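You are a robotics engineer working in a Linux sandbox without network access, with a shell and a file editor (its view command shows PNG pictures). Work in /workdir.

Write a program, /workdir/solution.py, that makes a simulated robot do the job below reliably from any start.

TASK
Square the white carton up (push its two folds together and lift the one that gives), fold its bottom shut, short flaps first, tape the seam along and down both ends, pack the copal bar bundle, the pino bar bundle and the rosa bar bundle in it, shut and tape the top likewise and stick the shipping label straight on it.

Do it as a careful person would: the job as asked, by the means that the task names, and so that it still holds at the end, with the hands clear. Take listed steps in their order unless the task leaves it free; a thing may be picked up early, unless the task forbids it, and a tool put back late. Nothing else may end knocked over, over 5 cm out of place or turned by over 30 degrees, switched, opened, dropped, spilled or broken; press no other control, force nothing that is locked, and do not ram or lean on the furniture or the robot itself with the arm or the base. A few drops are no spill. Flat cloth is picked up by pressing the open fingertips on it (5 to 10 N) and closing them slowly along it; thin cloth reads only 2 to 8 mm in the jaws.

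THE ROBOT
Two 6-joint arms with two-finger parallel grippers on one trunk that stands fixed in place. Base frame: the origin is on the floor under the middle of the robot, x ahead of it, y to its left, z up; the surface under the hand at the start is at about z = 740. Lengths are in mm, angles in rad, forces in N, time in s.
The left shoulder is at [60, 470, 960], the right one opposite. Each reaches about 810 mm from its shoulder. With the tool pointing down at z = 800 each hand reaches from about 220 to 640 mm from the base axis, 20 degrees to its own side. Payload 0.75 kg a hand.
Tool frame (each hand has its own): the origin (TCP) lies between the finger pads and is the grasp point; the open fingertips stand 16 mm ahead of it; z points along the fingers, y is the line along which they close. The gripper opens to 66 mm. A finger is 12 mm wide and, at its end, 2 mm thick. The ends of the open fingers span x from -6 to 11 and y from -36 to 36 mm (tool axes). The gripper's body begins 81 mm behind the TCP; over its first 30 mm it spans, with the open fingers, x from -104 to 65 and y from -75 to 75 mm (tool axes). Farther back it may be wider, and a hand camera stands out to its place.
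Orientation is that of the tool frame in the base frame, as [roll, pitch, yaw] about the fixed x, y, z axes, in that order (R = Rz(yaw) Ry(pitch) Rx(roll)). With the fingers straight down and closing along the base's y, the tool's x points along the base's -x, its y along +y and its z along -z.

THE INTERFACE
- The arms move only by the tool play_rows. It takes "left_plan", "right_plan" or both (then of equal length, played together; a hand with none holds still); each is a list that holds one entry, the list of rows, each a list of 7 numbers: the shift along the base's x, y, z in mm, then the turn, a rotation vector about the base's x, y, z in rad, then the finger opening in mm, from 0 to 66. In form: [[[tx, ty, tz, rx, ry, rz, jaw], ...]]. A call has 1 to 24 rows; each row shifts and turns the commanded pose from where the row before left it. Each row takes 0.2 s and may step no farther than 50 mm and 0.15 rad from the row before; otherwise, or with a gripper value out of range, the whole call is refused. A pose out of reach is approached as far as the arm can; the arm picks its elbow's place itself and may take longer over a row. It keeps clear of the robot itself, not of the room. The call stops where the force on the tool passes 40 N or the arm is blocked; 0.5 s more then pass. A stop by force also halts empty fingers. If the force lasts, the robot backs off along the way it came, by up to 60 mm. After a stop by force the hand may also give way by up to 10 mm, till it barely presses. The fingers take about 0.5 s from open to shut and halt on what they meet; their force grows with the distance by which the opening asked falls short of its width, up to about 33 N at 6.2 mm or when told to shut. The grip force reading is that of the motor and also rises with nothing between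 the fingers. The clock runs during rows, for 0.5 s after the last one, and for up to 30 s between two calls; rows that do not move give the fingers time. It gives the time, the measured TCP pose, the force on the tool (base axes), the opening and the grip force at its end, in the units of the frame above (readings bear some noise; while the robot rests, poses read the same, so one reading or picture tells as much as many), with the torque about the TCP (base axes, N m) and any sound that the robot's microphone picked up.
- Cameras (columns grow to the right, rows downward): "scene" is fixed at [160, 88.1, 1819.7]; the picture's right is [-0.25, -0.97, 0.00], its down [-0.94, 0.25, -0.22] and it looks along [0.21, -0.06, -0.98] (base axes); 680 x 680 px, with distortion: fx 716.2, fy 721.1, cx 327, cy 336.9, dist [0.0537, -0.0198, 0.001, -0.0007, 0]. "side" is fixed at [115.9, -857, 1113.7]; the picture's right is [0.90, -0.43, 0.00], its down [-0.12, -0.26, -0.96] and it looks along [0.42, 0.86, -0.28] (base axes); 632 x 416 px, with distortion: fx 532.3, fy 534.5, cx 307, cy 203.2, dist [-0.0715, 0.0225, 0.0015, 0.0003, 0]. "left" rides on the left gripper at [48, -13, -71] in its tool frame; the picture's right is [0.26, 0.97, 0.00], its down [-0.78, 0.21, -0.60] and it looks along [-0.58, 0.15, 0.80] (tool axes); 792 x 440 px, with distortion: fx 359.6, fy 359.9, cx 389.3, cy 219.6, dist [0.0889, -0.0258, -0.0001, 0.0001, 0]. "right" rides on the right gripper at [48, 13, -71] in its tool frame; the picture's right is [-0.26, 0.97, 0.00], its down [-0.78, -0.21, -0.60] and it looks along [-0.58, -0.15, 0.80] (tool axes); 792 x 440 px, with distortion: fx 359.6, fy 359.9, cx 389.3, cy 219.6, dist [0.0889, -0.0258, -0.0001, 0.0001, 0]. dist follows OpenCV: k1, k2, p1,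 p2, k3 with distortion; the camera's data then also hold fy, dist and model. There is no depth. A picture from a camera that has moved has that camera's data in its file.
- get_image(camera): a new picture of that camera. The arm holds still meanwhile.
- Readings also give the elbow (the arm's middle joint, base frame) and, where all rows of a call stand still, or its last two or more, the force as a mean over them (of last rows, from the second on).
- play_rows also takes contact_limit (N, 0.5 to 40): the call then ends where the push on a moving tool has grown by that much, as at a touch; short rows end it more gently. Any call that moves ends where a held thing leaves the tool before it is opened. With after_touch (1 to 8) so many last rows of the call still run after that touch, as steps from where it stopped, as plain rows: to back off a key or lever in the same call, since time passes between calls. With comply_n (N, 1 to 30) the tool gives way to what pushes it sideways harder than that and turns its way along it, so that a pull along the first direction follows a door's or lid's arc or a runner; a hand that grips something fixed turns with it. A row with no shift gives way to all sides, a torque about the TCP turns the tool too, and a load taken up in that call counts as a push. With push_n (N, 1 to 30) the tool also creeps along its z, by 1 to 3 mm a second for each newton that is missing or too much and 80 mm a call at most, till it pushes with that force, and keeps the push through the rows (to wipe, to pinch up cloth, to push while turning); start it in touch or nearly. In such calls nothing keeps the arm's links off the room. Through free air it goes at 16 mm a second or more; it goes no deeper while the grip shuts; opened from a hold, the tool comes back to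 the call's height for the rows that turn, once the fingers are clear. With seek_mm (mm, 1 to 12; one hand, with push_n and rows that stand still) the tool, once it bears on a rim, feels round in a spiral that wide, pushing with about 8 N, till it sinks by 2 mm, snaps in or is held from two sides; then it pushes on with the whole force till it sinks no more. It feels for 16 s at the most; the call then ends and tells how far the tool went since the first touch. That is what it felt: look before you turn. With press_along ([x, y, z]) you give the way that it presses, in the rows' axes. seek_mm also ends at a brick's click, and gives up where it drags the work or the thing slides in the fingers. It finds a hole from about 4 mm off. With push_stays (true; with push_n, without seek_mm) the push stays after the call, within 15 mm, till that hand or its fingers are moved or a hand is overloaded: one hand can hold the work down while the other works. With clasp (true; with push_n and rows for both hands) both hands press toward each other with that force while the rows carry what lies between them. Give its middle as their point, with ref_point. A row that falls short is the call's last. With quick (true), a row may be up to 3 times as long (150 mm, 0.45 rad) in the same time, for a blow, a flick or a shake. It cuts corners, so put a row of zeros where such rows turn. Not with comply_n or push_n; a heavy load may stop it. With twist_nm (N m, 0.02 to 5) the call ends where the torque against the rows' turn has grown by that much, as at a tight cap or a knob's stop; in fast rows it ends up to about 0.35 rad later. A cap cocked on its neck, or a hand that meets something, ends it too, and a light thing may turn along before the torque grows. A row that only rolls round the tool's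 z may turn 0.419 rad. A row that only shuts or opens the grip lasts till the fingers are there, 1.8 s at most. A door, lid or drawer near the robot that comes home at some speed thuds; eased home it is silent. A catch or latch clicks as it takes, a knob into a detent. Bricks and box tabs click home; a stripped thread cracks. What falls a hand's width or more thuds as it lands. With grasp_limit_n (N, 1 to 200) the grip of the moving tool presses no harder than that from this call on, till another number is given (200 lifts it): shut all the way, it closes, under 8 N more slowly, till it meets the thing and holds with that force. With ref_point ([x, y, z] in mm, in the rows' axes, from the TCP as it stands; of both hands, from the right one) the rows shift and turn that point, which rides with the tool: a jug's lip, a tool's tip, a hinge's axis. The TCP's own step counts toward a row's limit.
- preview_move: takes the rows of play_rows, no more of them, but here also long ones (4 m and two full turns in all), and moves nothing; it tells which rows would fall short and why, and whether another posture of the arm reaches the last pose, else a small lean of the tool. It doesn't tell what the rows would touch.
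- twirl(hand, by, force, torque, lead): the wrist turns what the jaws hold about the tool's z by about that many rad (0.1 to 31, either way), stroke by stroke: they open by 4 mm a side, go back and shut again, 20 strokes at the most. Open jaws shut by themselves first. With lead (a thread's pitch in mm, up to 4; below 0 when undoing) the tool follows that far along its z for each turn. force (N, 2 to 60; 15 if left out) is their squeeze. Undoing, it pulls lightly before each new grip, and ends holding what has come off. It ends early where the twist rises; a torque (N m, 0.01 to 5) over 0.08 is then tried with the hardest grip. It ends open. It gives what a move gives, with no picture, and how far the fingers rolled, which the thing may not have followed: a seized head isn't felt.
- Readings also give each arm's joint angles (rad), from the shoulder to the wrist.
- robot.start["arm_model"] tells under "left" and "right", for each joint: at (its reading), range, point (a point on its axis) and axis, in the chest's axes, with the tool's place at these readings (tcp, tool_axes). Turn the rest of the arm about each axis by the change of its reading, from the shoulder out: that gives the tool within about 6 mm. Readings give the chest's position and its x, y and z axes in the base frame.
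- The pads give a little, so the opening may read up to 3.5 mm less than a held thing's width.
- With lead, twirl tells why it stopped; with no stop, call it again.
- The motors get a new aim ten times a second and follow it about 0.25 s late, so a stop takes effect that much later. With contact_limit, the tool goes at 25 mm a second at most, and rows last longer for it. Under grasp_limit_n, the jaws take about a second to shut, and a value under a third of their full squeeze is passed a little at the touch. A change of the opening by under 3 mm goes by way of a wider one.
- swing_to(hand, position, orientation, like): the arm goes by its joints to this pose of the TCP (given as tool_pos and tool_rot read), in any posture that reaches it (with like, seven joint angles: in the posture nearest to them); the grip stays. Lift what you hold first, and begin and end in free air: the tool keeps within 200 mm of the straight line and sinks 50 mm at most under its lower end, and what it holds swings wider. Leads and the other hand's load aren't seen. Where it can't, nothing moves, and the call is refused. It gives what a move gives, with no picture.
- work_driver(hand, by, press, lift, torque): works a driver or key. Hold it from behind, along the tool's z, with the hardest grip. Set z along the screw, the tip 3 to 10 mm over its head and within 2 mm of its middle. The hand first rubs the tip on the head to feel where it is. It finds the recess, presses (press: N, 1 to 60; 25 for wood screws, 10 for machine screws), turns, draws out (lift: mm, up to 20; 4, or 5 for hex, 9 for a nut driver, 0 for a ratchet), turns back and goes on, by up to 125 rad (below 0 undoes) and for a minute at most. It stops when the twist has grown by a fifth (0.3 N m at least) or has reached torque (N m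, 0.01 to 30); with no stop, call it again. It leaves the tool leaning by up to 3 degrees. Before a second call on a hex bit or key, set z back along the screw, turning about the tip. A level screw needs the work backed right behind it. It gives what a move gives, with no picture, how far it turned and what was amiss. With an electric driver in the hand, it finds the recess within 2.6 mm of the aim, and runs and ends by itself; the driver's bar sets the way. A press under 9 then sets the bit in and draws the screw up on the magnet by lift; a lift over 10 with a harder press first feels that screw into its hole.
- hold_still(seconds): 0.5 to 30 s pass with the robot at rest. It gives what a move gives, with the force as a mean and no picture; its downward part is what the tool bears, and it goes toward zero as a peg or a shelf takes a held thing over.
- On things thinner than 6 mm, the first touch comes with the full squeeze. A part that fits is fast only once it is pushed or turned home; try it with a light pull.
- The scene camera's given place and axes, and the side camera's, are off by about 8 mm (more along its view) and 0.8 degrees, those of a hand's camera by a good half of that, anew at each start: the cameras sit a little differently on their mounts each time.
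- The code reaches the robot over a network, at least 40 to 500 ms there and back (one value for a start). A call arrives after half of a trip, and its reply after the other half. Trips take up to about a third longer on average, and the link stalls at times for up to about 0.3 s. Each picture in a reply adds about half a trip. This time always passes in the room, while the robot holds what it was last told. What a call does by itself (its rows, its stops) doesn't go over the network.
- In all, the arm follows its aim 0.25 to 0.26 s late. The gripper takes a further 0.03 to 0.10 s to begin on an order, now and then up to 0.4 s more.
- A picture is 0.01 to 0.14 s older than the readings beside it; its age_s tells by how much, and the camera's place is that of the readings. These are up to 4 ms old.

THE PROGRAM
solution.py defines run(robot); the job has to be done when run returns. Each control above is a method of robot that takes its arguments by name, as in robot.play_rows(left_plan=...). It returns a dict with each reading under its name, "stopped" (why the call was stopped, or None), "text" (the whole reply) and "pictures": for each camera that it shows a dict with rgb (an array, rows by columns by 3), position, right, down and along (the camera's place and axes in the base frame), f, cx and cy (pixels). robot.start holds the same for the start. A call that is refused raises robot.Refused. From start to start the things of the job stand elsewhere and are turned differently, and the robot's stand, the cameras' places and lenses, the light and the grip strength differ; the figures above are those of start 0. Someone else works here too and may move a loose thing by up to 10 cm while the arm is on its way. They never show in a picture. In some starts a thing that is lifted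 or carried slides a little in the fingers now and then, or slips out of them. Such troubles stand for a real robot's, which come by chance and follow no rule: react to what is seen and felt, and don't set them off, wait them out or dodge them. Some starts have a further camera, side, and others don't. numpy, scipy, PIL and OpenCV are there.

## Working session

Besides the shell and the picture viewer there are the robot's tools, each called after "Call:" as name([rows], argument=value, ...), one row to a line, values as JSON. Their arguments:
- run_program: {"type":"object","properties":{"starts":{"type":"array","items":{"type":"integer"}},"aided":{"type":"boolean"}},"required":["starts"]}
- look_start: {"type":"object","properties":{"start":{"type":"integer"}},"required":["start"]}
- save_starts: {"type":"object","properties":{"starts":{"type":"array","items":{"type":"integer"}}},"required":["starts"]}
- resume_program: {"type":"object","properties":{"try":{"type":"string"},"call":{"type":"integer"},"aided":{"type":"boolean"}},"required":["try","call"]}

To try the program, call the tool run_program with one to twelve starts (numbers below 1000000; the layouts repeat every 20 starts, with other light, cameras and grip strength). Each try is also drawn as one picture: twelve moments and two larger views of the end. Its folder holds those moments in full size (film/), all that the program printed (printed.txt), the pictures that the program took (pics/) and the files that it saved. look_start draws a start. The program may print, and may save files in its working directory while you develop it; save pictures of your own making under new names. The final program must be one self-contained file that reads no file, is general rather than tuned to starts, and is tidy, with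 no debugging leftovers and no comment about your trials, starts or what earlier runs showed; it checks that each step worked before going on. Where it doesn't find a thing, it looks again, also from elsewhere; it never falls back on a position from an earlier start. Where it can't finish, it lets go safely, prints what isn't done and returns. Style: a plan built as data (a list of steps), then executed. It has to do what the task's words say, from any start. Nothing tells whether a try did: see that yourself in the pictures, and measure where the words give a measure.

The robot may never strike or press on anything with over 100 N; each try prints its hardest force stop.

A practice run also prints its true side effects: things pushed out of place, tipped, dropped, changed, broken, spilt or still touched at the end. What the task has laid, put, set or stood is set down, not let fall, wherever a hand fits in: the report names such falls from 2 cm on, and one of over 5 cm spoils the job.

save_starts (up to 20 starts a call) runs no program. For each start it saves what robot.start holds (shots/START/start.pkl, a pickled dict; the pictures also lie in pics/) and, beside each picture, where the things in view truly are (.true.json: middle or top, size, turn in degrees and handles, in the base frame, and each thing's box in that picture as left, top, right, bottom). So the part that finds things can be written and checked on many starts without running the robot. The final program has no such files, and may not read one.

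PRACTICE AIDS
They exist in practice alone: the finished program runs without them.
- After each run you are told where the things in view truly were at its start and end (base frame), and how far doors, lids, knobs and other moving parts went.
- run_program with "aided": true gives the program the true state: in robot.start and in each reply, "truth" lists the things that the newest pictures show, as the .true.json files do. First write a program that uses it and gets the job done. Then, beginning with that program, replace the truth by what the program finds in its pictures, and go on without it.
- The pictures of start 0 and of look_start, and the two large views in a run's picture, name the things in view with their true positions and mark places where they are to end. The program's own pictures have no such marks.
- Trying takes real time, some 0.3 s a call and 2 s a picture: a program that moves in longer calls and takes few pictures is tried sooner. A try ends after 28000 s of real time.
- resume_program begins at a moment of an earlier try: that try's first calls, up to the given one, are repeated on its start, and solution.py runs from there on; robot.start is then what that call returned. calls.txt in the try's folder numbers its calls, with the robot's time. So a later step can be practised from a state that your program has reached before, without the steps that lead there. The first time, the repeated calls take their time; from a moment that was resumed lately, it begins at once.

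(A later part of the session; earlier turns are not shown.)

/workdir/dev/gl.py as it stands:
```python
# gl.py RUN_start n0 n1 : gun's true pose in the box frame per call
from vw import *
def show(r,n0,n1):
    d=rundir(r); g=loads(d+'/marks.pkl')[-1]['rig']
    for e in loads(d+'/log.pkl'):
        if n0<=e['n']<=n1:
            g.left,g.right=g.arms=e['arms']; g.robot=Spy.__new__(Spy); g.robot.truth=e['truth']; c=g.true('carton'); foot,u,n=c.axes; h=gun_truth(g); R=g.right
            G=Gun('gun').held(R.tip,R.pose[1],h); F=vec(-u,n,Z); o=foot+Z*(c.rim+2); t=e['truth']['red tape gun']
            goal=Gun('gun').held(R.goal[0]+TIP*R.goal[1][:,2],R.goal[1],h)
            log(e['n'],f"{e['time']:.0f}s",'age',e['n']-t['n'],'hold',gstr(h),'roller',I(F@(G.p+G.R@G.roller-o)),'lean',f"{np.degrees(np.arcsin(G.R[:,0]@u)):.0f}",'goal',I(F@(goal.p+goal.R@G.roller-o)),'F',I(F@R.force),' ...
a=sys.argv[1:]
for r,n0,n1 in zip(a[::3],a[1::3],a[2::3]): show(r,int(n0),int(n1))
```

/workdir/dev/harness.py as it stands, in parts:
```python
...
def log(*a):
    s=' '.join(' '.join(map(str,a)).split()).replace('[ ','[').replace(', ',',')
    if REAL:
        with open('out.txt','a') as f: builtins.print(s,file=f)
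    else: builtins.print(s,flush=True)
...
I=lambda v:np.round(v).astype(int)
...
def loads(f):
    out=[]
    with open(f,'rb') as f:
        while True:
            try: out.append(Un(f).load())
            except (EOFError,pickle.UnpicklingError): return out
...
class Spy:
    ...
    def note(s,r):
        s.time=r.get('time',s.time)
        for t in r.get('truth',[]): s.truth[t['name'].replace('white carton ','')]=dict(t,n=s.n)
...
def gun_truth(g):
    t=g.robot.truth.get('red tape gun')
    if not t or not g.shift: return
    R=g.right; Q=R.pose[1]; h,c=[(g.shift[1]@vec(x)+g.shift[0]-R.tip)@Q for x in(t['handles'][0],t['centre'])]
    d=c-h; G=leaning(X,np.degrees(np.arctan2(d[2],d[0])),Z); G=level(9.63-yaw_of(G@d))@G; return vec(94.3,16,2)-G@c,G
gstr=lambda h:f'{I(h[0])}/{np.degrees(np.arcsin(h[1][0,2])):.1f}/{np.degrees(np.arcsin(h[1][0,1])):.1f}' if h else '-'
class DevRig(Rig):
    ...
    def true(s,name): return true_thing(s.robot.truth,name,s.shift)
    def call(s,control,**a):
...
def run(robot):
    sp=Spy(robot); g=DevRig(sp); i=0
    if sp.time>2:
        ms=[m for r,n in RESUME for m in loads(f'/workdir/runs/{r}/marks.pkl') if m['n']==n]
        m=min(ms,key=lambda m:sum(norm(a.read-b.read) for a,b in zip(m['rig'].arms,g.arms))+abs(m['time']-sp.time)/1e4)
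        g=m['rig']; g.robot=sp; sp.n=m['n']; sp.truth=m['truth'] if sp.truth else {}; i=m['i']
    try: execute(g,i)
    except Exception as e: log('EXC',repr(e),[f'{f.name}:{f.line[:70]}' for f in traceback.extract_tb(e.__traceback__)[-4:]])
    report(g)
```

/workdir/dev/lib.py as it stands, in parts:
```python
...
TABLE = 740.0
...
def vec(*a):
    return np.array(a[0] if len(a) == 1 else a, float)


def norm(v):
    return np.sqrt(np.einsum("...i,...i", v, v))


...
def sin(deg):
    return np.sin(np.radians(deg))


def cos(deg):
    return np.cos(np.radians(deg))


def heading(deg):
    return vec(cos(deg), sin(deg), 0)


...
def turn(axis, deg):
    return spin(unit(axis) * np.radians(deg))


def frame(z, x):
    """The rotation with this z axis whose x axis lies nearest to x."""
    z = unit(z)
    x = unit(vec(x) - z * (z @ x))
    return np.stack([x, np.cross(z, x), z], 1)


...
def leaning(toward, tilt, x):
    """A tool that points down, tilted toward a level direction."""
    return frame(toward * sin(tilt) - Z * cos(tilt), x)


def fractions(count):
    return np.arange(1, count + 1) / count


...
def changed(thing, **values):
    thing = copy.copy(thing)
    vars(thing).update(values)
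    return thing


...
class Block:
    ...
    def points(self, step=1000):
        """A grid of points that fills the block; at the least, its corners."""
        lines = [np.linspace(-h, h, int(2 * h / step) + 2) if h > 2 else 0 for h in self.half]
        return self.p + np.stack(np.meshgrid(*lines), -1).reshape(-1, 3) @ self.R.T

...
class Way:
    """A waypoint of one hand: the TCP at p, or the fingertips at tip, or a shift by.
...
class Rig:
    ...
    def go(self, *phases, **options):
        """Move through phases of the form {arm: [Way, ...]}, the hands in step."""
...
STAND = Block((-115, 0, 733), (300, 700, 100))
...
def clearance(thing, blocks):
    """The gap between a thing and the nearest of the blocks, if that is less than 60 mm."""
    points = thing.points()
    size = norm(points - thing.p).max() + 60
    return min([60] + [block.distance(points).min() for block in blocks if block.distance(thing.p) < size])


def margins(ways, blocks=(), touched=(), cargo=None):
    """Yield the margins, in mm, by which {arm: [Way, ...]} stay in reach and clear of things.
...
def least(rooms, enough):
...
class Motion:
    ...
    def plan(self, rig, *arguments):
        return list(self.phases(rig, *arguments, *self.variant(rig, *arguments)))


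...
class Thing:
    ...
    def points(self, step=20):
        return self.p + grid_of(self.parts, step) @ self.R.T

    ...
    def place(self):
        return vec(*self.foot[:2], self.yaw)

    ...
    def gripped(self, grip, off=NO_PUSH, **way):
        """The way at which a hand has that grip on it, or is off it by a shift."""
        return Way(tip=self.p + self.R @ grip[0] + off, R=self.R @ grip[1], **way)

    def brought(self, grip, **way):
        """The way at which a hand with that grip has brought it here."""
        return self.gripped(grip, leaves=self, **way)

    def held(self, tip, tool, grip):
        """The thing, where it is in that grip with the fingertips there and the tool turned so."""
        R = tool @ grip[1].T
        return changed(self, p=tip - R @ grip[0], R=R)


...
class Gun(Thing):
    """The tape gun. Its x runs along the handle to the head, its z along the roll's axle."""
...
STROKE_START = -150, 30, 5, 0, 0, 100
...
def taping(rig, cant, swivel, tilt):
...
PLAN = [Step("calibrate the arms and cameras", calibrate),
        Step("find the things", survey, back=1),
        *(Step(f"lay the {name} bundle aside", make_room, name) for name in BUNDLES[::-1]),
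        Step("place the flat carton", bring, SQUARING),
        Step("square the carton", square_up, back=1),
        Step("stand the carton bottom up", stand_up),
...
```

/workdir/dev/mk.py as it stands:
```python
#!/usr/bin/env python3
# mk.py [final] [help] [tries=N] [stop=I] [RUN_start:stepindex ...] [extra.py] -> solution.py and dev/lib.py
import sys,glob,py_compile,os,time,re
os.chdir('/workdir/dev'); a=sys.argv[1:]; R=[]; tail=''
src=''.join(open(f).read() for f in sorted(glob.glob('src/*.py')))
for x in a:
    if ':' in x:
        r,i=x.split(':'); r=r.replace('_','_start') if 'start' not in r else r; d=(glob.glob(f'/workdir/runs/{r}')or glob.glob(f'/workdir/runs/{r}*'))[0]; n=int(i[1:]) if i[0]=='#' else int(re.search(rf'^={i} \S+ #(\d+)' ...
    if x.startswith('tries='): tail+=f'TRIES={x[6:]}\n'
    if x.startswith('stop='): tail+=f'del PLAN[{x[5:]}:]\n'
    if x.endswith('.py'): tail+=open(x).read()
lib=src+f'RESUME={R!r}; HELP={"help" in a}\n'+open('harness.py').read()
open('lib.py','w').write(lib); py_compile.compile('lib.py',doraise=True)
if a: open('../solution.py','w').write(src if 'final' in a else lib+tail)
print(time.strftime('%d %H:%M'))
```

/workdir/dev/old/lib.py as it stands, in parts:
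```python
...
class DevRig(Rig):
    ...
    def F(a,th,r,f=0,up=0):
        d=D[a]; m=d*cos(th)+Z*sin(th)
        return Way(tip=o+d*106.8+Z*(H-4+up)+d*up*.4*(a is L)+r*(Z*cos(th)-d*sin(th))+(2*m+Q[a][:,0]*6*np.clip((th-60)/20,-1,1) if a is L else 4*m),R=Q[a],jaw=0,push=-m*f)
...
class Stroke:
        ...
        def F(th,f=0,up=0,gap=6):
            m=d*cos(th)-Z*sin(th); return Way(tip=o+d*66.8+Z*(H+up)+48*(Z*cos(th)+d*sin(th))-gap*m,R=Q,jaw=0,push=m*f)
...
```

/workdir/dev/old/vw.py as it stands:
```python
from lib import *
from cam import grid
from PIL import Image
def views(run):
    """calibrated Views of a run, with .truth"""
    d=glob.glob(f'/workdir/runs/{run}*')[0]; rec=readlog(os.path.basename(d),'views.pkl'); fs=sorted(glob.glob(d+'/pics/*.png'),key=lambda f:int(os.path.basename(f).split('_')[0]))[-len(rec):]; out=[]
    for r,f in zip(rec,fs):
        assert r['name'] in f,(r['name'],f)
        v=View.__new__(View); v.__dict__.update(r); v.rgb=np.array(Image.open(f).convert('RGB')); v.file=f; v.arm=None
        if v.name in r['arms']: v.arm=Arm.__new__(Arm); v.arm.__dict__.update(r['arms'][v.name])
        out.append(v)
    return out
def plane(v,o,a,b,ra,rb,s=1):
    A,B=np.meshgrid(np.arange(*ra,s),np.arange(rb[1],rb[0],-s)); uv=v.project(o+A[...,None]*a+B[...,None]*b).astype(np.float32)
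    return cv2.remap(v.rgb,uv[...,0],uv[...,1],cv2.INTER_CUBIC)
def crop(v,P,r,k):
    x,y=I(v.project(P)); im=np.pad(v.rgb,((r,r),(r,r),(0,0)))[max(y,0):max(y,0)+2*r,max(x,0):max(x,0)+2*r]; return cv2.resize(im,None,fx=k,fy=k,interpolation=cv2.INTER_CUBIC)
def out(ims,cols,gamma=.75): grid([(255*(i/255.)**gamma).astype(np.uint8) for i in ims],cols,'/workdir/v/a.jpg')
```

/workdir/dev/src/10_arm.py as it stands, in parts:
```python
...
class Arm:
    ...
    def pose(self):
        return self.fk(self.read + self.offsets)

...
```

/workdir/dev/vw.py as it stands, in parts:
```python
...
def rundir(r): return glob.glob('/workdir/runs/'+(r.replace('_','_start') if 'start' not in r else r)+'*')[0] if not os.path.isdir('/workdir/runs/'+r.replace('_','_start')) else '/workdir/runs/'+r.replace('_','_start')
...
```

View /workdir/v/a.jpg

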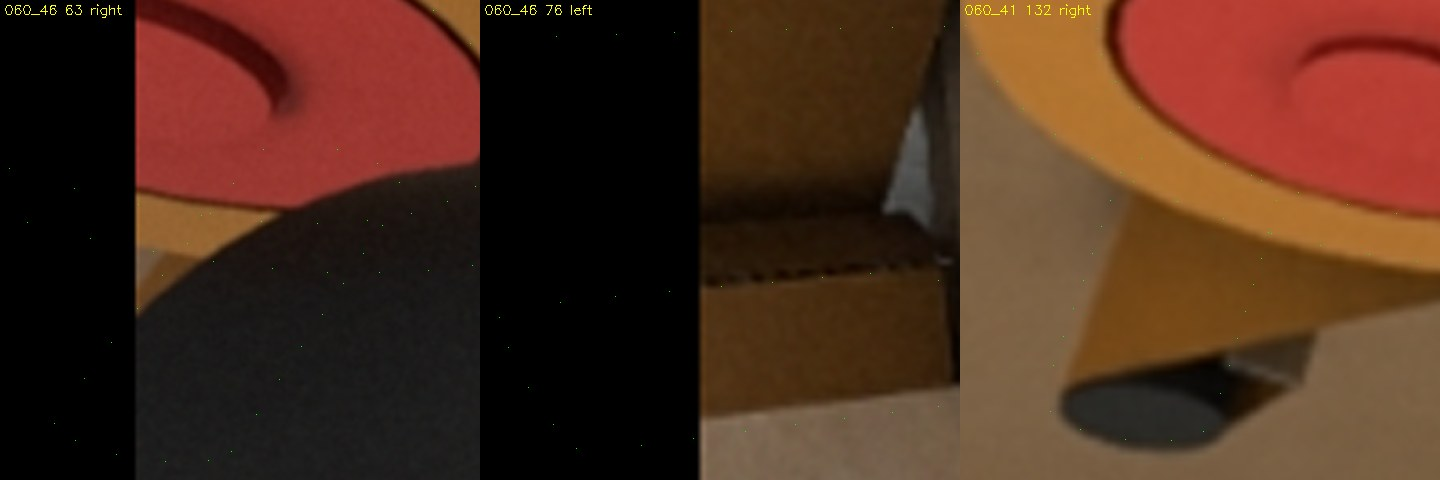

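```bash
cd /workdir/dev; python3 -c "
from vw import *
for r in '060_44','060_46':
  for e in loads(rundir(r)+'/log.pkl'):
    if e['heard']: log(e['n'],e['time'],len(list(e['args'].values())[0][0]),e['heard'])
"; cat src/35_room.py | sed -n 1,203p
```

```text
174 325.0 24 rip,rip
175 328.4 14 rip
178 337.9 24 rip,rip
181 346.5 9 snap
229 437.6 24 rip,rip
230 441.1 14 rip,rip
233 450.5 24 rip,rip,rip
234 454.2 15 rip,rip
235 456.4 8 snap
167 318.1 24 rip
168 321.6 14 snap,rip,rip
171 331.1 24 rip,snap
223 440.6 24 rip
224 444.0 14 snap,rip,rip
227 453.3 24 rip,rip,rip
228 457.0 15 rip
230 461.7 9 snap
# ---------------------------------------------------------------- room to move

DOWN = frame(-Z, -X)
STAND = Block((-115, 0, 733), (300, 700, 100))
FINGER_BALLS = vec((2, 0, 9, 6), (3, 4, -8, 8), (6, 8, -28, 11), (9, 11, -50, 14), (10, 14, -72, 17))
HAND_BALLS = vec(*((0, y, -96, 15) for y in (-60, -35, 35, 60)),
                 *((x, y, -96, 15) for x in (-20, 20) for y in (-25, 0, 25)),
                 (48, 13, -83, 17), (48, -13, -83, 17), (-52, 0, -118, 22), (-84, 0, -108, 24),
                 (0, 0, -130, 32), (0, 0, -165, 28), (0, 0, -200, 32))
FOREARM_BALLS = 7
AMPLE = 10   # mm of room beyond which no better variant is sought


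def parked(arm):
    return vec(320, 500 * arm.side, 1060), DOWN


def poses(arm, route, count=0):
    """Positions, rotations and jaws along a list of ways, kept up for at least count entries."""
    states = [(*arm.goal, arm.jaw, NO_PUSH)]
    for way in route + [stay()] * (count - len(route)):
        states.append(way.after(*states[-1]))
    return [vec(column) for column in zip(*states[1:])][:3]


def balls(arm, p, R, jaw, cargo=None):
    """Spheres (x, y, z, radius) for the forearm, hand, fingers and cargo in each of the poses."""
    finger = FINGER_BALLS + np.outer(jaw, [0, 0.5, 0, 0])[:, None]
    parts = [np.tile(HAND_BALLS, (len(p), 1, 1)), finger, finger * [1, -1, 1, 1]]
    if cargo is not None:
        parts.append(np.tile(np.insert(cargo, 3, 5, axis=1), (len(p), 1, 1)))
    hand = np.concatenate(parts, 1)
    hand[..., :3] = p[:, None] + hand[..., :3] @ R.transpose(0, 2, 1)
    q = arm.ik(p, R)
    elbow = arm.shoulder + about_z(-arm.side * q[:, 0]) @ about_y(q[:, 1]) @ UPPER_ARM
    fore = np.linspace(elbow, p - HAND * R[..., 2], FOREARM_BALLS, endpoint=False, axis=1)
    return np.concatenate([np.insert(fore, 3, 30, axis=2), hand], 1)


def whole_arm(arm, read, jaw):
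    """Spheres that cover all of an arm at those readings, with no gaps between them."""
    joints, _, (p, R) = arm.chain(read + arm.offsets)
    body = balls(arm, p[None], R[None], [jaw])[0]
    fingers = [np.linspace([*(p + R @ (2, side * (jaw / 2 + 1), 11)), 6.5],
                           [*(p + R @ (0, side * (jaw / 2 + 20), -70)), 24], 16) for side in (1, -1)]
    limbs = [np.linspace([*a, 45], [*b, 45], 9) for a, b in zip((joints[0] - 130 * Z, *joints[1:3]), joints[1:4])]
    return np.concatenate([body[FOREARM_BALLS:FOREARM_BALLS + len(HAND_BALLS)], *fingers, *limbs])


def clearance(thing, blocks):
    """The gap between a thing and the nearest of the blocks, if that is less than 60 mm."""
    points = thing.points()
    size = norm(points - thing.p).max() + 60
    return min([60] + [block.distance(points).min() for block in blocks if block.distance(thing.p) < size])


def margins(ways, blocks=(), touched=(), cargo=None):
    """Yield the margins, in mm, by which {arm: [Way, ...]} stay in reach and clear of things.

    Fingers and cargo, but no other part, may meet the bench and the blocks that are touched.
    """
    count, bodies = max(map(len, ways.values())), []
    for arm, route in ways.items():
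        p, R, jaw = poses(arm, route, count)
        yield arm.slack(p, R)
        q = arm.ik(p, R)
        leaps = np.abs(np.diff(q, axis=0, prepend=q[:1]))
        leaps[[i for i, way in enumerate(route) if way.hop]] = 0
        yield 60 * (1.6 - leaps)
        bodies.append(balls(arm, p, R, jaw, (cargo or {}).get(arm)))
    for body in bodies:
        bare = body[:, :FOREARM_BALLS + len(HAND_BALLS)]
        yield 4 * (bare[..., 2] - bare[..., 3] - TABLE)   # heights are known best
        for some, part in ((STAND, *blocks), body), (touched, bare):
            for block in some:
                yield block.distance(part[..., :3]) - part[..., 3]
    for a, b in itertools.combinations(bodies, 2):
        yield norm(a[:, :, None, :3] - b[:, None, :, :3]) - a[:, :, None, 3] - b[:, None, :, 3] - 6


def passage(ways, blocks, cargo):
    """The least margin of a move, where a tight place at its very start or end is no fault."""
    steps = np.max([norm(np.diff(poses(arm, route, max(map(len, ways.values())))[0], axis=0))
                    for arm, route in ways.items()], 0)
    gone = np.r_[0, np.cumsum(steps + 5)]
    near_start, near_end = np.clip(1.5 - gone / 60, 0, 1), np.clip(1.5 - (gone[-1] - gone) / 60, 0, 1)
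    least = np.inf
    for margin in margins(ways, blocks, cargo=cargo):
        m = margin.reshape(len(gone), -1).min(1)
        excuse = np.maximum(np.maximum(near_start, m == m[0]) * max(12 - m[0], 0),
                            np.maximum(near_end, m == m[-1]) * max(12 - m[-1], 0))
        least = min(least, (m + excuse).min())
    return least


def within_reach(arm, p, R):
    """The pose, or one near it that the arm can take."""
    stretch = p - HAND * R[:, 2] - arm.shoulder
    q = arm.ik(p - unit(stretch) * max(norm(stretch) - REACH + 14, 0), R) - arm.offsets
    return arm.fk(np.clip(q, JOINT_MIN + 0.045, JOINT_MAX - 0.045) + arm.offsets)


def detours(arm, p, R, jaw, speed):
    """Routes of a free hand to a pose, turning its joints evenly, the plainest first."""
    def lifted(p, R, up, back=0):
        return within_reach(arm, p + Z * up + unit((parked(arm)[0] - p) * [1, 1, 0] + 1e-3) * back, R)

    def through(*vias):
        route, stops = [], (arm.goal, *vias, (p, R))
        for a, b in zip(stops, stops[1:]):
            qa, qb = arm.ik(*a), arm.ik(*b)
            count = int(norm((qb - qa) * [1.3, 1.3, 1, 0.8, 1, 0.8]) / 0.13) + 1
            for t in fractions(count):
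                here = arm.fk(qa + t * (qb - qa))
                sag = a[0][2] + t * (b[0][2] - a[0][2]) - here[0][2]
                route.append(Way(*(lifted(*here, sag) if sag > 2 else here), jaw, speed=speed))
        return route

    here = arm.goal
    return [through(), through(lifted(*here, 70), lifted(p, R, 50)),
            through(lifted(*here, 160), lifted(p, R, 130)),
            through(lifted(*here, 50), lifted(*here, 110, 130), lifted(p, R, 110, 130), lifted(p, R, 50)),
            through(lifted(*here, 90), lifted(*here, 150, 90), parked(arm), lifted(p, R, 150, 90), lifted(p, R, 70))]


def best(margin, options, enough=-np.inf):
    """The first of the options with ample room, or else the one with the most, and that room.

    margin(option, enough) may cut its work short once it knows that it gives less than enough.
    """
    found, most = None, -np.inf
    for option in options:
        room = margin(option, max(most, enough))
        if room > most:
            found, most = option, room
        if most >= AMPLE:
            break
    return found, most


def least(rooms, enough):
    found = np.inf
    for room in rooms:
        found = min(found, np.min(room))
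        if found <= enough:
            break
    return found


def choose(what, margin, options):
    option, room = best(margin, options)
    if room < -3:
        raise Trouble(f"there is no room to {what}")
    return option


def mixes(*choices):
    """All combinations of the choices, those of early entries first."""
    picks = sorted(itertools.product(*(range(len(c)) for c in choices)), key=sum)
    return [tuple(c[i] for c, i in zip(choices, pick)) for pick in picks]


class Motion:
    """One thing to do with the hands, in variants.

    Put before a function that yields its phases, whose last arguments are picked from the choices.
    """

    def __init__(self, purpose, *choices, touches=()):
        self.purpose, self.options, self.touches = purpose, mixes(*choices), touches

    def __call__(self, phases):
        self.phases = phases
        return self

    def rooms(self, rig, *arguments):
        ways = {}
        for phase in self.phases(rig, *arguments):
            done = max(map(len, ways.values()), default=0)
            for arm, route in phase.items():
                before = ways.get(arm, route[:1] * done)
                ways[arm] = before + [stay()] * (done - len(before)) + route
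        states = dict.fromkeys(way.leaves for route in ways.values() for way in route if way.leaves)
        moved = {thing.name for thing in states}
        blocks = rig.blocks(*moved, *self.touches)
        yield from margins(ways, blocks, [b for name in self.touches for b in rig.things[name].firm_blocks()])
        for name in moved:
            excuse = max(AMPLE - clearance(rig.things[name], blocks + [STAND]), 0)
            yield from (clearance(thing, blocks + [STAND]) + excuse for thing in states if thing.name == name)

    def margin(self, rig, *arguments):
        return lambda option, enough: least(self.rooms(rig, *arguments, *option), enough)

    def room(self, rig, *arguments, enough=-np.inf):
        return best(self.margin(rig, *arguments), self.options, enough)[1]

    def variant(self, rig, *arguments):
        return choose(self.purpose, self.margin(rig, *arguments), self.options)

    def plan(self, rig, *arguments):
        return list(self.phases(rig, *arguments, *self.variant(rig, *arguments)))
```

```bash
cd /workdir/dev; sed -n 1,30p src/10_arm.py; cat > e61.py <<'E'
def gsay(g,tag=''):
    c=g.true('carton'); foot,u,n=c.axes; h=gun_truth(g); R=g.right; G=Gun('gun').held(R.tip,R.pose[1],h); F=vec(-u,n,Z); o=foot+Z*(c.rim+2)
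    log('  ',tag,'hold',gstr(h),'roller',I(F@(G.p+G.R@G.roller-o)),f"lean {np.degrees(np.arcsin(G.R[:,0]@u)):.0f}",'F',I(F@R.force),'w',R.width,I(c.place),g.robot.reply.get('heard') or '')
def tape_seam(g):
    left,right=g.arms; g.go(taping.plan(g)[0],{left:[Way(push=-22*Z)]}); g.call('hold_still',seconds=.5); g.note(changed(g.things['gun'],hold=gun_truth(g)))
    ph=taping.plan(g); g.go({left:[Way(by=25*Z,speed=90)]},ph[2]); last=[STROKE_START]; gun=g.things['gun']
    def do(*stages,say=True):
        carton=g.carton; foot,u,n=carton.axes; lid=foot+Z*(carton.rim+2); route=[]
        def at(along,up,lean,push,lift,_):
            R=frame(-n,u*sin(lean)-Z*cos(lean)); return changed(gun,p=lid-u*along+Z*up-R@gun.roller,R=R).brought(gun.hold,push=Z*lift-u*push,speed=240)
        for b in stages:
            a=last[0]; d=vec(b)-a; last[0]=b
            route+=[at(*(a+t*d)) for t in fractions(int(max(norm(d[:2])/(0.2*b[5]),abs(d[2])/5,norm(d[3:5])/2))+1)]
        g.go({right:route})
        if say: gsay(g,stages[-1][:5])
    global log
    old=log; log=lambda *a:None if 'heard' in str(a[0]) else old(*a)
    for lean,al,p in (-25,-114,7),(-25,-108,7),(-25,-101,7),(-38,-112,7),(-38,-105,7):
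        g.note(changed(g.carton,**vars(g.true('carton')))); log('R',lean,al,p)
        try:
            do((-150,30,lean,0,0,150),(-134,-46,lean,0,0,100),say=False); do((al,-46,lean,p,0,30)); do((al,-28,lean,p,3,15)); do((al,-10,lean,p,3,15))
            do((-150,0,lean,0,0,100),(-150,105,-10,0,0,150))
        except Trouble as e: log(e)
    do((0,70,10,0,0,150),(140,60,45,0,0,150),say=False)
    for z,al,p,lean in (-14,119,-5,54),(-14,113,-7,54),(-6,117,-6,54):
        g.note(changed(g.carton,**vars(g.true('carton')))); log('L',z,al,p)
        try:
            do((140,z,lean,0,0,100),say=False); do((al,z,lean,p,0,30)); do((al,-28,lean,p,-2,15)); do((al,-46,lean,p,-2,15))
            do((150,-30,45,0,0,100),(160,70,30,0,0,150))
        except Trouble as e: log(e)
PLAN[12].action=tape_seam
E
./mk.py help tries=1 stop=13 060_46:#209 060_45:#226 e61.py
```

```text
# ---------------------------------------------------------------- arms

UPPER_ARM = vec(59.55, 0, 300)
FOREARM = 300.0
HAND = 199.8
TIP = 16.0
REACH = 598.0
JOINT_MIN = vec(-3.0, -1.7, 0.06, -3.0, 0.12, -3.02)
JOINT_MAX = vec(3.0, 1.19, 3.05, 3.0, 2.16, 3.02)
FRICTION = vec(3, 5, 5, 6, 4.5, 7) / 1000             # rad by which a joint stops short
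LOAD_FRICTION = vec(0, 2.3, 1.2, 0, 0, 0) / 1000      # and more, per N m that it carries
COMPLIANCE = vec(5, 3.9, 1.7, 11, 4.5, 15) / 1000     # rad by which a joint yields per N m


class Arm:
    """Kinematics of one arm, with the joint offsets found by calibration."""

    def __init__(self, name, side):
        self.name = name
        self.side = side
        self.shoulder = vec(60, 470 * side, 960)
        self.offsets = np.zeros(6)   # true joint angles minus their readings
        self.read = None             # joint readings
        self.aim = None              # pose that the robot is being told
        self.goal = None             # true pose that the hand is meant to have
        self.lead = np.zeros(6)      # way in which each joint last moved
        self.jaw = 66.0
        self.push = np.zeros(3)      # force that the fingertips are meant to exert
        self.carried = 0.0, Z        # weight in the hand and its place in the tool frame

resume 060_start46 209
resume 060_start45 226
23 03:12
```

Call:
resume_program(try="060_start46", call=209, aided=true)

```text
start 46: the program ran to its end; ended at 450 s after 30 calls; force stops 0; side effects: none; picture: runs/061_start46/film.png
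truly, at the start (base frame, mm): copal bar bundle middle [306.0, 66.0, 753.0], turned -93.0 degrees; white carton inside top [256.0, -107.0, 808.0], turned -95.0 degrees; pino bar bundle middle [328.0, 143.0, 753.0], turned -83.0 degrees; rosa bar bundle middle [290.0, 225.0, 753.0], turned -90.0 degrees; shipping label middle [487.0, 179.0, 815.0], turned -78.0 degrees; white carton left wall middle [301.0, -71.0, 748.0], turned to 2.0 degrees (shut 90.0, open 0.0); white carton left top flap middle [378.0, -77.0, 748.0], turned to 0.0 degrees (shut 90.0, open 0.0); white carton front top flap middle [379.0, -118.0, 742.0], turned to 0.0 degrees (shut 90.0, open 0.0); white carton back wall middle [287.0, -240.0, 750.0], turned to 178.0 degrees (shut 90.0, open 0.0); white carton back top flap middle [368.0, -247.0, 750.0], turned to 0.0 degrees (shut 90.0, open 0.0); white carton left bottom flap middle [224.0, -65.0, 748.0], turned to 0.0 degrees (shut 90.0, open 0.0); white carton front bottom flap middle [217.0, -104.0, 742.0], turned to 0.0 degrees (shut 90.0, open 0.0); white carton back bottom flap middle [206.0, -234.0, 750.0], turned to 0.0 degrees (shut 90.0, open 0.0); white carton right wall middle [284.0, -281.0, 744.0], turned to 2.0 degrees (shut 90.0, open 0.0); white carton right top flap middle [361.0, -287.0, 744.0], turned to -0.0 degrees (shut 90.0, open 0.0); white carton right bottom flap middle [207.0, -274.0, 744.0], turned to -0.0 degrees (shut 90.0, open 0.0)
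truly, at the end (base frame, mm): white carton middle [409.0, -101.0, 854.0], turned 134.0 degrees; copal bar bundle middle [326.0, 303.0, 753.0], turned -90.0 degrees; white carton inside top [362.0, -147.0, 896.0], turned 134.0 degrees; pino bar bundle middle [328.0, 143.0, 753.0], turned -83.0 degrees; rosa bar bundle middle [290.0, 225.0, 753.0], turned -90.0 degrees; shipping label middle [487.0, 179.0, 815.0], turned -78.0 degrees; white carton right bottom flap middle [310.0, -95.0, 898.0], turned to 90.0 degrees (shut 90.0, open 0.0); white carton right wall middle [286.0, -71.0, 854.0], turned to 89.5 degrees (shut 90.0, open 0.0); white carton back bottom flap middle [337.0, -170.0, 902.0], turned to 90.3 degrees (shut 90.0, open 0.0); white carton back wall middle [313.0, -194.0, 854.0], turned to 90.5 degrees (shut 90.0, open 0.0); white carton front bottom flap middle [386.0, -124.0, 902.0], turned to 90.3 degrees (shut 90.0, open 0.0); white carton left bottom flap middle [413.0, -200.0, 898.0], turned to 91.2 degrees (shut 90.0, open 0.0); white carton right top flap middle [287.0, -71.0, 777.0], turned to 0.0 degrees (shut 90.0, open 0.0); white carton back top flap middle [314.0, -193.0, 773.0], turned to 1.4 degrees (shut 90.0, open 0.0); white carton left wall middle [436.0, -223.0, 854.0], turned to 89.5 degrees (shut 90.0, open 0.0); white carton front top flap middle [409.0, -101.0, 773.0], turned to 1.0 degrees (shut 90.0, open 0.0)
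truly, parts that move: white carton left wall turns from 90 (shut) to 0 (open) degrees: 2 at the start, 2 to 135 on the way, 89.5 at the end; white carton left top flap turns from 90 (shut) to 0 (open) degrees: 0 at the start, 0 to 0 on the way, -0 at the end; white carton front top flap turns from 90 (shut) to 0 (open) degrees: 0 at the start, -1.8 to 8 on the way, 1 at the end; white carton back wall turns from 90 (shut) to 0 (open) degrees: 178 at the start, 45 to 178 on the way, 90.5 at the end; white carton back top flap turns from 90 (shut) to 0 (open) degrees: 0 at the start, -0.3 to 6.9 on the way, 1.4 at the end; white carton left bottom flap turns from 90 (shut) to 0 (open) degrees: 0 at the start, -0.3 to 151.5 on the way, 91.2 at the end; white carton front bottom flap turns from 90 (shut) to 0 (open) degrees: 0 at the start, -1.3 to 90.4 on the way, 90.3 at the end; white carton back bottom flap turns from 90 (shut) to 0 (open) degrees: 0 at the start, -1.5 to 90.4 on the way, 90.3 at the end
```

```bash
cd /workdir/dev; ./o 061
```

```text
03:23
--- 061_start46
=11 take_gun #226 409s [373 -159 -35] k-90 z114 o88 f[90 90 90 91]
!! Could not take the tape gun for the bottom: a move was cut short (out of reach).
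LOST carton #251 [4,4,2,1,2,4,2,1,2,2,4,1] [362 -151 -45] k-90 z114 o90 f[90 90 90 91]
!! Not done: take the tape gun for the bottom; tape the bottom.
END [362 -151 -45] k-90 z114 o90 f[90 90 90 91] low [1 0 1 0] copal[-346 290 0]/46/0 pino[-230 180 0]/53/0 rosa[-316 210 0]/46/0 label[-145 318 75]/58/0
END #256 449s real 552 cpu 7
```

```bash
cd /workdir/dev; sed -i "s#abs(m\['time'\]-sp.time)/1e4#abs(m['time']-sp.time)/100#" harness.py; ./mk.py help tries=1 stop=13 060_46:#209 e61.py
```

```text
resume 060_start46 209
23 03:23
```

Call:
resume_program(try="060_start46", call=209, aided=true)

```text
start 46: the program crashed; ended at 409 s after 0 calls; force stops 0; side effects: order carton back bottom is still touched; order carton front bottom is still touched; picture: runs/062_start46/film.png
truly, at the start (base frame, mm): copal bar bundle middle [306.0, 66.0, 753.0], turned -93.0 degrees; white carton inside top [256.0, -107.0, 808.0], turned -95.0 degrees; pino bar bundle middle [328.0, 143.0, 753.0], turned -83.0 degrees; rosa bar bundle middle [290.0, 225.0, 753.0], turned -90.0 degrees; shipping label middle [487.0, 179.0, 815.0], turned -78.0 degrees; white carton left wall middle [301.0, -71.0, 748.0], turned to 2.0 degrees (shut 90.0, open 0.0); white carton left top flap middle [378.0, -77.0, 748.0], turned to 0.0 degrees (shut 90.0, open 0.0); white carton front top flap middle [379.0, -118.0, 742.0], turned to 0.0 degrees (shut 90.0, open 0.0); white carton back wall middle [287.0, -240.0, 750.0], turned to 178.0 degrees (shut 90.0, open 0.0); white carton back top flap middle [368.0, -247.0, 750.0], turned to 0.0 degrees (shut 90.0, open 0.0); white carton left bottom flap middle [224.0, -65.0, 748.0], turned to 0.0 degrees (shut 90.0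, open 0.0); white carton front bottom flap middle [217.0, -104.0, 742.0], turned to 0.0 degrees (shut 90.0, open 0.0); white carton back bottom flap middle [206.0, -234.0, 750.0], turned to 0.0 degrees (shut 90.0, open 0.0); white carton right wall middle [284.0, -281.0, 744.0], turned to 2.0 degrees (shut 90.0, open 0.0); white carton right top flap middle [361.0, -287.0, 744.0], turned to -0.0 degrees (shut 90.0, open 0.0); white carton right bottom flap middle [207.0, -274.0, 744.0], turned to -0.0 degrees (shut 90.0, open 0.0)
truly, at the end (base frame, mm): white carton middle [413.0, -103.0, 854.0], turned 134.0 degrees; copal bar bundle middle [326.0, 303.0, 753.0], turned -90.0 degrees; white carton inside top [366.0, -150.0, 896.0], turned 134.0 degrees; pino bar bundle middle [328.0, 143.0, 753.0], turned -83.0 degrees; rosa bar bundle middle [290.0, 225.0, 753.0], turned -90.0 degrees; shipping label middle [487.0, 179.0, 815.0], turned -78.0 degrees; white carton right bottom flap middle [314.0, -97.0, 898.0], turned to 90.0 degrees (shut 90.0, open 0.0); white carton front bottom flap middle [390.0, -126.0, 902.0], turned to 90.3 degrees (shut 90.0, open 0.0); white carton back bottom flap middle [341.0, -173.0, 902.0], turned to 90.3 degrees (shut 90.0, open 0.0); white carton right wall middle [290.0, -73.0, 854.0], turned to 89.5 degrees (shut 90.0, open 0.0); white carton back wall middle [317.0, -196.0, 854.0], turned to 90.5 degrees (shut 90.0, open 0.0); white carton left bottom flap middle [417.0, -202.0, 897.0], turned to 91.3 degrees (shut 90.0, open 0.0); red tape gun middle [384.0, -444.0, 769.0], turned 17.0 degrees; white carton right top flap middle [291.0, -73.0, 776.0], turned to 0.0 degrees (shut 90.0, open 0.0); white carton left wall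 middle [440.0, -226.0, 854.0], turned to 89.5 degrees (shut 90.0, open 0.0); white carton back top flap middle [318.0, -195.0, 773.0], turned to 2.0 degrees (shut 90.0, open 0.0)
truly, parts that move: white carton left wall turns from 90 (shut) to 0 (open) degrees: 2 at the start, 2 to 89.5 on the way, 89.5 at the end; white carton left top flap turns from 90 (shut) to 0 (open) degrees: 0 at the start, 0 to 0 on the way, 0 at the end; white carton front top flap turns from 90 (shut) to 0 (open) degrees: 0 at the start, 0 to 0 on the way, 0 at the end; white carton back wall turns from 90 (shut) to 0 (open) degrees: 178 at the start, 90.5 to 178 on the way, 90.5 at the end; white carton back top flap turns from 90 (shut) to 0 (open) degrees: 0 at the start, 0 to 2 on the way, 2 at the end; white carton left bottom flap turns from 90 (shut) to 0 (open) degrees: 0 at the start, 0 to 91.3 on the way, 91.3 at the end; white carton front bottom flap turns from 90 (shut) to 0 (open) degrees: 0 at the start, 0 to 90.3 on the way, 90.3 at the end; white carton back bottom flap turns from 90 (shut) to 0 (open) degrees: 0 at the start, 0 to 90.3 on the way, 90.3 at the end
Traceback (most recent call last):
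  File "solution.py", line 2132, in run
    m=min(ms,key=lambda m:sum(norm(a.read-b.read) for a,b in zip(m['rig'].arms,g.arms))+abs(m['time']-sp.time)/100)
ValueError: min() iterable argument is empty
```

```bash
cd /workdir/dev; ./o 062
```

```text
03:24
--- 062_start46sed: can't read /workdir/runs/062*/out.txt: No such file or directory
```

```bash
cd /workdir/dev; python3 - <<'E'
s=open('mk.py').read()
s=s.replace("R.append((os.path.basename(d),n));","assert re.search(rf'^=\\d+ \\S+ #{n} ',open(d+'/out.txt').read(),re.M),'no such mark'; R.append((os.path.basename(d),n));")
open('mk.py','w').write(s)
E
./mk.py help tries=1 stop=13 060_46:#204 e61.py
```

```text
resume 060_start46 204
23 03:24
```

Call:
resume_program(try="060_start46", call=204, aided=true)

```text
start 46: the program ran to its end; ended at 555 s after 68 calls; force stops 0; side effects: none; picture: runs/063_start46/film.png
truly, at the start (base frame, mm): copal bar bundle middle [306.0, 66.0, 753.0], turned -93.0 degrees; white carton inside top [256.0, -107.0, 808.0], turned -95.0 degrees; pino bar bundle middle [328.0, 143.0, 753.0], turned -83.0 degrees; rosa bar bundle middle [290.0, 225.0, 753.0], turned -90.0 degrees; shipping label middle [487.0, 179.0, 815.0], turned -78.0 degrees; white carton left wall middle [301.0, -71.0, 748.0], turned to 2.0 degrees (shut 90.0, open 0.0); white carton left top flap middle [378.0, -77.0, 748.0], turned to 0.0 degrees (shut 90.0, open 0.0); white carton front top flap middle [379.0, -118.0, 742.0], turned to 0.0 degrees (shut 90.0, open 0.0); white carton back wall middle [287.0, -240.0, 750.0], turned to 178.0 degrees (shut 90.0, open 0.0); white carton back top flap middle [368.0, -247.0, 750.0], turned to 0.0 degrees (shut 90.0, open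 0.0); white carton left bottom flap middle [224.0, -65.0, 748.0], turned to 0.0 degrees (shut 90.0, open 0.0); white carton front bottom flap middle [217.0, -104.0, 742.0], turned to 0.0 degrees (shut 90.0, open 0.0); white carton back bottom flap middle [206.0, -234.0, 750.0], turned to 0.0 degrees (shut 90.0, open 0.0); white carton right wall middle [284.0, -281.0, 744.0], turned to 2.0 degrees (shut 90.0, open 0.0); white carton right top flap middle [361.0, -287.0, 744.0], turned to -0.0 degrees (shut 90.0, open 0.0); white carton right bottom flap middle [207.0, -274.0, 744.0], turned to -0.0 degrees (shut 90.0, open 0.0)
truly, at the end (base frame, mm): white carton middle [412.0, -100.0, 854.0], turned 134.0 degrees; copal bar bundle middle [326.0, 303.0, 753.0], turned -90.0 degrees; white carton inside top [364.0, -147.0, 896.0], turned 134.0 degrees; pino bar bundle middle [328.0, 143.0, 753.0], turned -83.0 degrees; rosa bar bundle middle [290.0, 225.0, 753.0], turned -90.0 degrees; shipping label middle [487.0, 179.0, 815.0], turned -78.0 degrees; red tape gun middle [395.0, -442.0, 769.0], turned 17.0 degrees; white carton left bottom flap middle [414.0, -199.0, 898.0], turned to 91.2 degrees (shut 90.0, open 0.0); white carton left wall middle [437.0, -223.0, 854.0], turned to 89.4 degrees (shut 90.0, open 0.0); white carton back bottom flap middle [338.0, -169.0, 902.0], turned to 89.6 degrees (shut 90.0, open 0.0); white carton back wall middle [315.0, -192.0, 854.0], turned to 90.6 degrees (shut 90.0, open 0.0); clear sliding lid middle [315.0, 718.0, 749.0], turned -90.0 degrees; canela bar bundle middle [485.0, 713.0, 757.0], turned 0.0 degrees; white carton front bottom flap middle [388.0, -123.0, 902.0], turned to 90.0 degrees (shut 90.0, open 0.0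); white carton left top flap middle [437.0, -223.0, 777.0], turned to -0.0 degrees (shut 90.0, open 0.0); white carton back top flap middle [315.0, -192.0, 773.0], turned to 0.9 degrees (shut 90.0, open 0.0)
truly, parts that move: white carton left wall turns from 90 (shut) to 0 (open) degrees: 2 at the start, 2 to 135 on the way, 89.4 at the end; white carton left top flap turns from 90 (shut) to 0 (open) degrees: 0 at the start, 0 to 0 on the way, -0 at the end; white carton front top flap turns from 90 (shut) to 0 (open) degrees: 0 at the start, -1.8 to 8 on the way, 1.3 at the end; white carton back wall turns from 90 (shut) to 0 (open) degrees: 178 at the start, 45 to 178 on the way, 90.6 at the end; white carton back top flap turns from 90 (shut) to 0 (open) degrees: 0 at the start, -0.3 to 6.9 on the way, 0.9 at the end; white carton left bottom flap turns from 90 (shut) to 0 (open) degrees: 0 at the start, -0.3 to 151.5 on the way, 91.2 at the end; white carton front bottom flap turns from 90 (shut) to 0 (open) degrees: 0 at the start, -1.3 to 90.4 on the way, 90 at the end; white carton back bottom flap turns from 90 (shut) to 0 (open) degrees: 0 at the start, -1.5 to 90.4 on the way, 89.6 at the end
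```

```bash
cd /workdir/dev; ./o 063
```

```text
03:36
--- 063_start46
=11 take_gun #204 405s
see gun #209 [300 -484 17] s[8] moved[0 0 0] err[0 -1 0 0]
=12 tape_seam #214 422s
R -25 -114 7
(-114,-46,-25,7,0) hold [46 0 -17]/48.3/-4.9 roller [-124 1 -54] lean -20 F [-8 3 -4] w 22.4 [362 -143 -45] rip
(-114,-28,-25,7,3) hold [46 1 -17]/48.5/-4.7 roller [-123 2 -31] lean -20 F [-5 0 -6] w 22.4 [362 -142 -45]
(-114,-10,-25,7,3) hold [46 1 -17]/48.2/-4.5 roller [-122 2 -13] lean -20 F [-4 0 -7] w 22.4 [362 -142 -45]
(-150,105,-10,0,0) hold [46 1 -17]/48.3/-2.2 roller [-151 -1 103] lean -9 F [-1 0 -5] w 21.9 [362 -142 -45] snap
R -25 -108 7
(-108,-46,-25,7,0) hold [44 1 -17]/48.3/-6.5 roller [-124 3 -58] lean -18 F [-8 4 -4] w 22.7 [362 -142 -45] rip
(-108,-28,-25,7,3) hold [45 0 -17]/48.4/-6.4 roller [-123 3 -36] lean -18 F [-5 1 -7] w 23.0 [362 -142 -45] rip
(-108,-10,-25,7,3) hold [45 1 -17]/48.0/-7.1 roller [-125 3 -18] lean -17 F [-4 0 -7] w 23.0 [362 -142 -45]
(-150,105,-10,0,0) hold [44 1 -17]/48.3/-1.8 roller [-150 1 102] lean -10 F [-1 0 -5] w 21.6 [362 -142 -45] rip,snap
R -25 -101 7
(-101,-46,-25,7,0) hold [42 1 -17]/48.0/-7.8 roller [-123 2 -64] lean -17 F [-9 4 -4] w 23.5 [362 -142 -45]
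(-101,-28,-25,7,3) hold [42 0 -17]/47.3/-8.6 roller [-125 0 -43] lean -15 F [-6 1 -6] w 23.2 [362 -142 -45] rip
(-101,-10,-25,7,3) hold [42 0 -17]/47.6/-8.3 roller [-124 3 -24] lean -16 F [-6 1 -7] w 23.5 [362 -142 -45] rip
(-150,105,-10,0,0) hold [41 1 -17]/48.5/-1.6 roller [-147 1 102] lean -10 F [1 0 -5] w 21.9 [362 -142 -45] snap
R -38 -112 7
(-112,-46,-38,7,0) hold [39 0 -18]/48.8/-6.9 roller [-123 4 -68] lean -31 F [-9 3 -4] w 23.2 [362 -142 -45]
(-112,-28,-38,7,3) hold [39 0 -18]/48.7/-7.8 roller [-124 5 -48] lean -30 F [-4 0 -7] w 23.2 [362 -142 -46] rip
(-112,-10,-38,7,3) hold [40 0 -18]/48.7/-7.6 roller [-123 5 -28] lean -30 F [-4 1 -7] w 23.2 [362 -142 -46] rip
(-150,105,-10,0,0) hold [39 1 -17]/50.7/-2.4 roller [-148 7 97] lean -9 F [0 1 -7] w 21.9 [362 -142 -46] snap
R -38 -105 7
(-105,-46,-38,7,0) hold [38 1 -17]/50.1/-7.8 roller [-123 9 -73] lean -29 F [-11 3 -4] w 23.2 [362 -142 -46]
(-105,-28,-38,7,3) hold [37 0 -17]/49.5/-7.8 roller [-122 6 -52] lean -29 F [-6 0 -8] w 23.2 [362 -142 -46]
(-105,-10,-38,7,3) hold [37 0 -17]/49.6/-8.0 roller [-123 8 -35] lean -28 F [-6 -1 -6] w 23.2 [361 -142 -46] rip
(-150,105,-10,0,0) hold [37 1 -17]/53.0/-2.3 roller [-149 17 96] lean -9 F [0 0 -6] w 21.9 [361 -142 -46] snap
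L -14 119 -5
(119,-14,54,-5,0) hold [37 0 -18]/51.3/1.1 roller [121 13 -25] lean 50 F [8 4 -4] w 21.9 [361 -142 -46]
(119,-28,54,-5,-2) hold [39 0 -19]/50.1/1.8 roller [121 8 -44] lean 50 F [3 0 -2] w 21.9 [361 -142 -46]
(119,-46,54,-5,-2) hold [38 0 -19]/50.2/1.8 roller [120 7 -63] lean 50 F [4 1 -2] w 21.9 [362 -142 -46]
(160,70,30,0,0) hold [37 0 -19]/49.7/1.8 roller [166 5 60] lean 27 F [0 0 -6] w 22.1 [362 -142 -46]
L -14 113 -7
(113,-14,54,-7,0) hold [38 0 -19]/49.4/3.1 roller [120 8 -28] lean 48 F [8 4 -3] w 22.4 [362 -142 -46]
(113,-28,54,-7,-2) hold [37 0 -19]/49.8/4.1 roller [120 8 -50] lean 47 F [3 0 -2] w 22.7 [362 -142 -46]
(113,-46,54,-7,-2) hold [37 0 -19]/50.1/4.4 roller [120 8 -68] lean 47 F [3 -1 -1] w 22.7 [362 -142 -46]
(160,70,30,0,0) hold [38 0 -18]/49.7/4.6 roller [179 3 58] lean 23 F [0 1 -5] w 22.7 [362 -142 -46]
L -6 117 -6
(117,-6,54,-6,0) hold [37 0 -19]/50.1/4.1 roller [119 8 -23] lean 48 F [6 4 -3] w 22.7 [362 -142 -46]
(117,-28,54,-6,-2) hold [38 0 -19]/50.2/4.4 roller [121 9 -49] lean 48 F [1 0 -3] w 22.7 [362 -142 -46]
(117,-46,54,-6,-2) hold [37 0 -19]/49.9/4.1 roller [119 7 -68] lean 48 F [1 0 -2] w 22.7 [362 -142 -46]
(160,70,30,0,0) hold [37 0 -18]/50.3/4.0 roller [174 7 57] lean 25 F [0 1 -6] w 22.7 [362 -142 -46]
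see gun #271 [312 -482 18] s[8] moved[5 6 0] err[-1 0 0 0]
!! The carton is packed,taped and labelled.
END [362 -142 -46] k-90 z114 o89 f[90 90 90 91] low [1 0 1 0] copal[-349 285 0]/46/0 pino[-233 175 0]/53/0 rosa[-318 205 0]/46/0 label[-148 315 75]/58/0
END #272 555s real 651 cpu 2
```

```bash
cd /workdir/dev
cat dry.py; cat > t2.py <<'E'
from vw import *
g=loads('surveys/26.pkl')[0]; R=g.right; gun=changed(g.things['gun'],hold=(vec(46,0,-17),leaning(X,49,Z)))
def room(place,rim,along,up,lean,cant=0):
    foot=vec(*place[:2],TABLE); u,n=heading(place[2]),heading(place[2]+90); Q=turn(u,cant)@frame(-n,u*sin(lean)-Z*cos(lean))
    G=changed(gun,p=foot+Z*(rim+2+up)-u*along-Q@gun.roller,R=Q)
    return min(least(margins({R:[G.gripped(gun.hold,jaw=22)]}),-99),clearance(G,[STAND]),G.points()[:,2].min()-TABLE+15)
for x,y in (368,-135),(400,-135),(368,-190),(400,-190),(430,-220):
  for yaw in -20,-30,-45,-55,-65:
    out=[]
    for rim in 161,98:
        ok=lambda a,l:min(room((x,y,yaw),rim,a,z,l) for z in(-5,-40))>3
        L=[l for l in range(30,91,3) if ok(115,l)]; Rr=[l for l in range(-75,0,3) if ok(-125,l)]
        out+=[(min(L),max(L)) if L else '-',(min(Rr),max(Rr)) if Rr else '-',int(min(room((x,y,yaw),rim,a,11,l) for a,l in((-100,-25),(-50,-12),(20,-12),(90,30))))]
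    log(x,y,yaw,*out)
E
python3 t2.py
```

```text
# dry.py [layouts]: kinematic dry run of the whole plan
import lib; from lib import *
import sys
class Fake:
    class Refused(Exception): pass
    def __init__(s,g): s.g=g; s.start={}; s.t=0
    def out(s,t):
        s.t+=t; r=dict(time=s.t,stopped=None)
        for a in s.g.arms:
            p,R=a.fk(a.ik(*a.goal)-a.offsets); fs=[f.name for f in traceback.extract_stack()]; w=33 if 'move_bundle' in fs else 21 if a.side<0 and ('take_gun' in fs or a.carried[0]) else 0
            r.update({a.name+'_tool_pos':p-s.g.origin,a.name+'_tool_rot':Rotation.from_matrix(R).as_euler('xyz'),a.name+'_gripper_width':max(a.jaw,w),a.name+'_wrist_force':[0,0,0],'heard':'snap'})
        return r
    def play_rows(s,**k): return s.out(len((k.get('left_plan') or k['right_plan'])[0])*.2+.8)
    def swing_to(s,**k): return s.out(3)
    def hold_still(s,seconds): return s.out(seconds+.3)
DevRig.look=lambda s,c:None; DevRig.true=lambda *a:None
def _loc(g,name,views=None,free=None):
    if not views: overview(g,g.things[name].p,0,free)
lib.locate=_loc; lib.grip_on=lambda g,a,n,grip,*r:grip; lib.evidence=lambda v,p,*a:np.ones(p.shape[:-1])
def rig_of(s):
    g=loads(f'/workdir/dev/surveys/{s}.pkl')[0]; g.robot=Spy(Fake(g)); return g
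def f(s,upto=99):
    g=rig_of(s); O=[]; t0=time.time()
    for i,st in enumerate(PLAN[:upto]):
        if i<2: continue
        lib.log=lambda *a:O.append(f'{i}:'+' '.join(map(str,a)).strip().replace('choose ',''))
        try: st.action(g,*st.arguments)
        except Trouble as e: O.append(f'{i} TROUBLE {e}'); break
    log(f'*{s} sim{g.robot.time:.0f} cpu{time.time()-t0:.0f}',' | '.join(O)); return g
if __name__=='__main__':
    from multiprocessing import Pool
    def h(s): f(s,int(os.environ.get('UPTO',99)))
    Pool(2).map(h,[int(a) for a in sys.argv[1:]] or range(20,40),1)
368 -135 -20 (30,87) (-18,-3) -2 (30,69) (-24,-3) 21
368 -135 -30 (30,87) (-36,-3) 39 (30,69) (-42,-3) 60
368 -135 -45 (30,84) (-75,-3) 60 (30,72) (-57,-3) 60
368 -135 -55 (30,51) (-75,-3) 59 (30,57) (-57,-3) 60
368 -135 -65 (30,30) (-75,-3) 21 (30,39) (-57,-3) 49
400 -135 -20 (30,87) (-9,-3) -30 (30,72) (-15,-3) -7
400 -135 -30 (30,87) (-21,-3) 10 (30,72) (-30,-3) 35
400 -135 -45 (30,87) (-69,-3) 60 (30,72) (-57,-3) 60
400 -135 -55 (30,51) (-75,-3) 54 (30,57) (-57,-3) 60
400 -135 -65 (30,30) (-75,-3) 15 (30,36) (-57,-3) 42
368 -190 -20 (30,87) (-21,-3) 6 (30,69) (-27,-3) 30
368 -190 -30 (30,87) (-36,-3) 44 (30,69) (-42,-3) 60
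368 -190 -45 (30,87) (-75,-3) 60 (30,72) (-57,-3) 60
368 -190 -55 (30,81) (-75,-3) 60 (30,72) (-57,-3) 60
368 -190 -65 (30,51) (-75,-3) 60 (30,57) (-57,-3) 60
400 -190 -20 (30,87) (-12,-3) -22 (30,72) (-18,-3) 0
400 -190 -30 (30,87) (-24,-3) 16 (30,72) (-30,-3) 41
400 -190 -45 (30,87) (-66,-3) 60 (30,72) (-57,-3) 60
400 -190 -55 (30,84) (-75,-3) 60 (30,72) (-57,-3) 60
400 -190 -65 (30,51) (-75,-3) 60 (30,57) (-57,-3) 60
430 -220 -20 (30,87) (-6,-3) -47 (30,72) (-12,-3) -24
430 -220 -30 (30,87) (-15,-3) -9 (30,72) (-21,-3) 14
430 -220 -45 (30,87) (-42,-3) 51 (30,72) (-48,-3) 60
430 -220 -55 (30,87) (-75,-3) 60 (30,72) (-57,-3) 60
430 -220 -65 (30,63) (-75,-3) 60 (30,69) (-57,-3) 60
```

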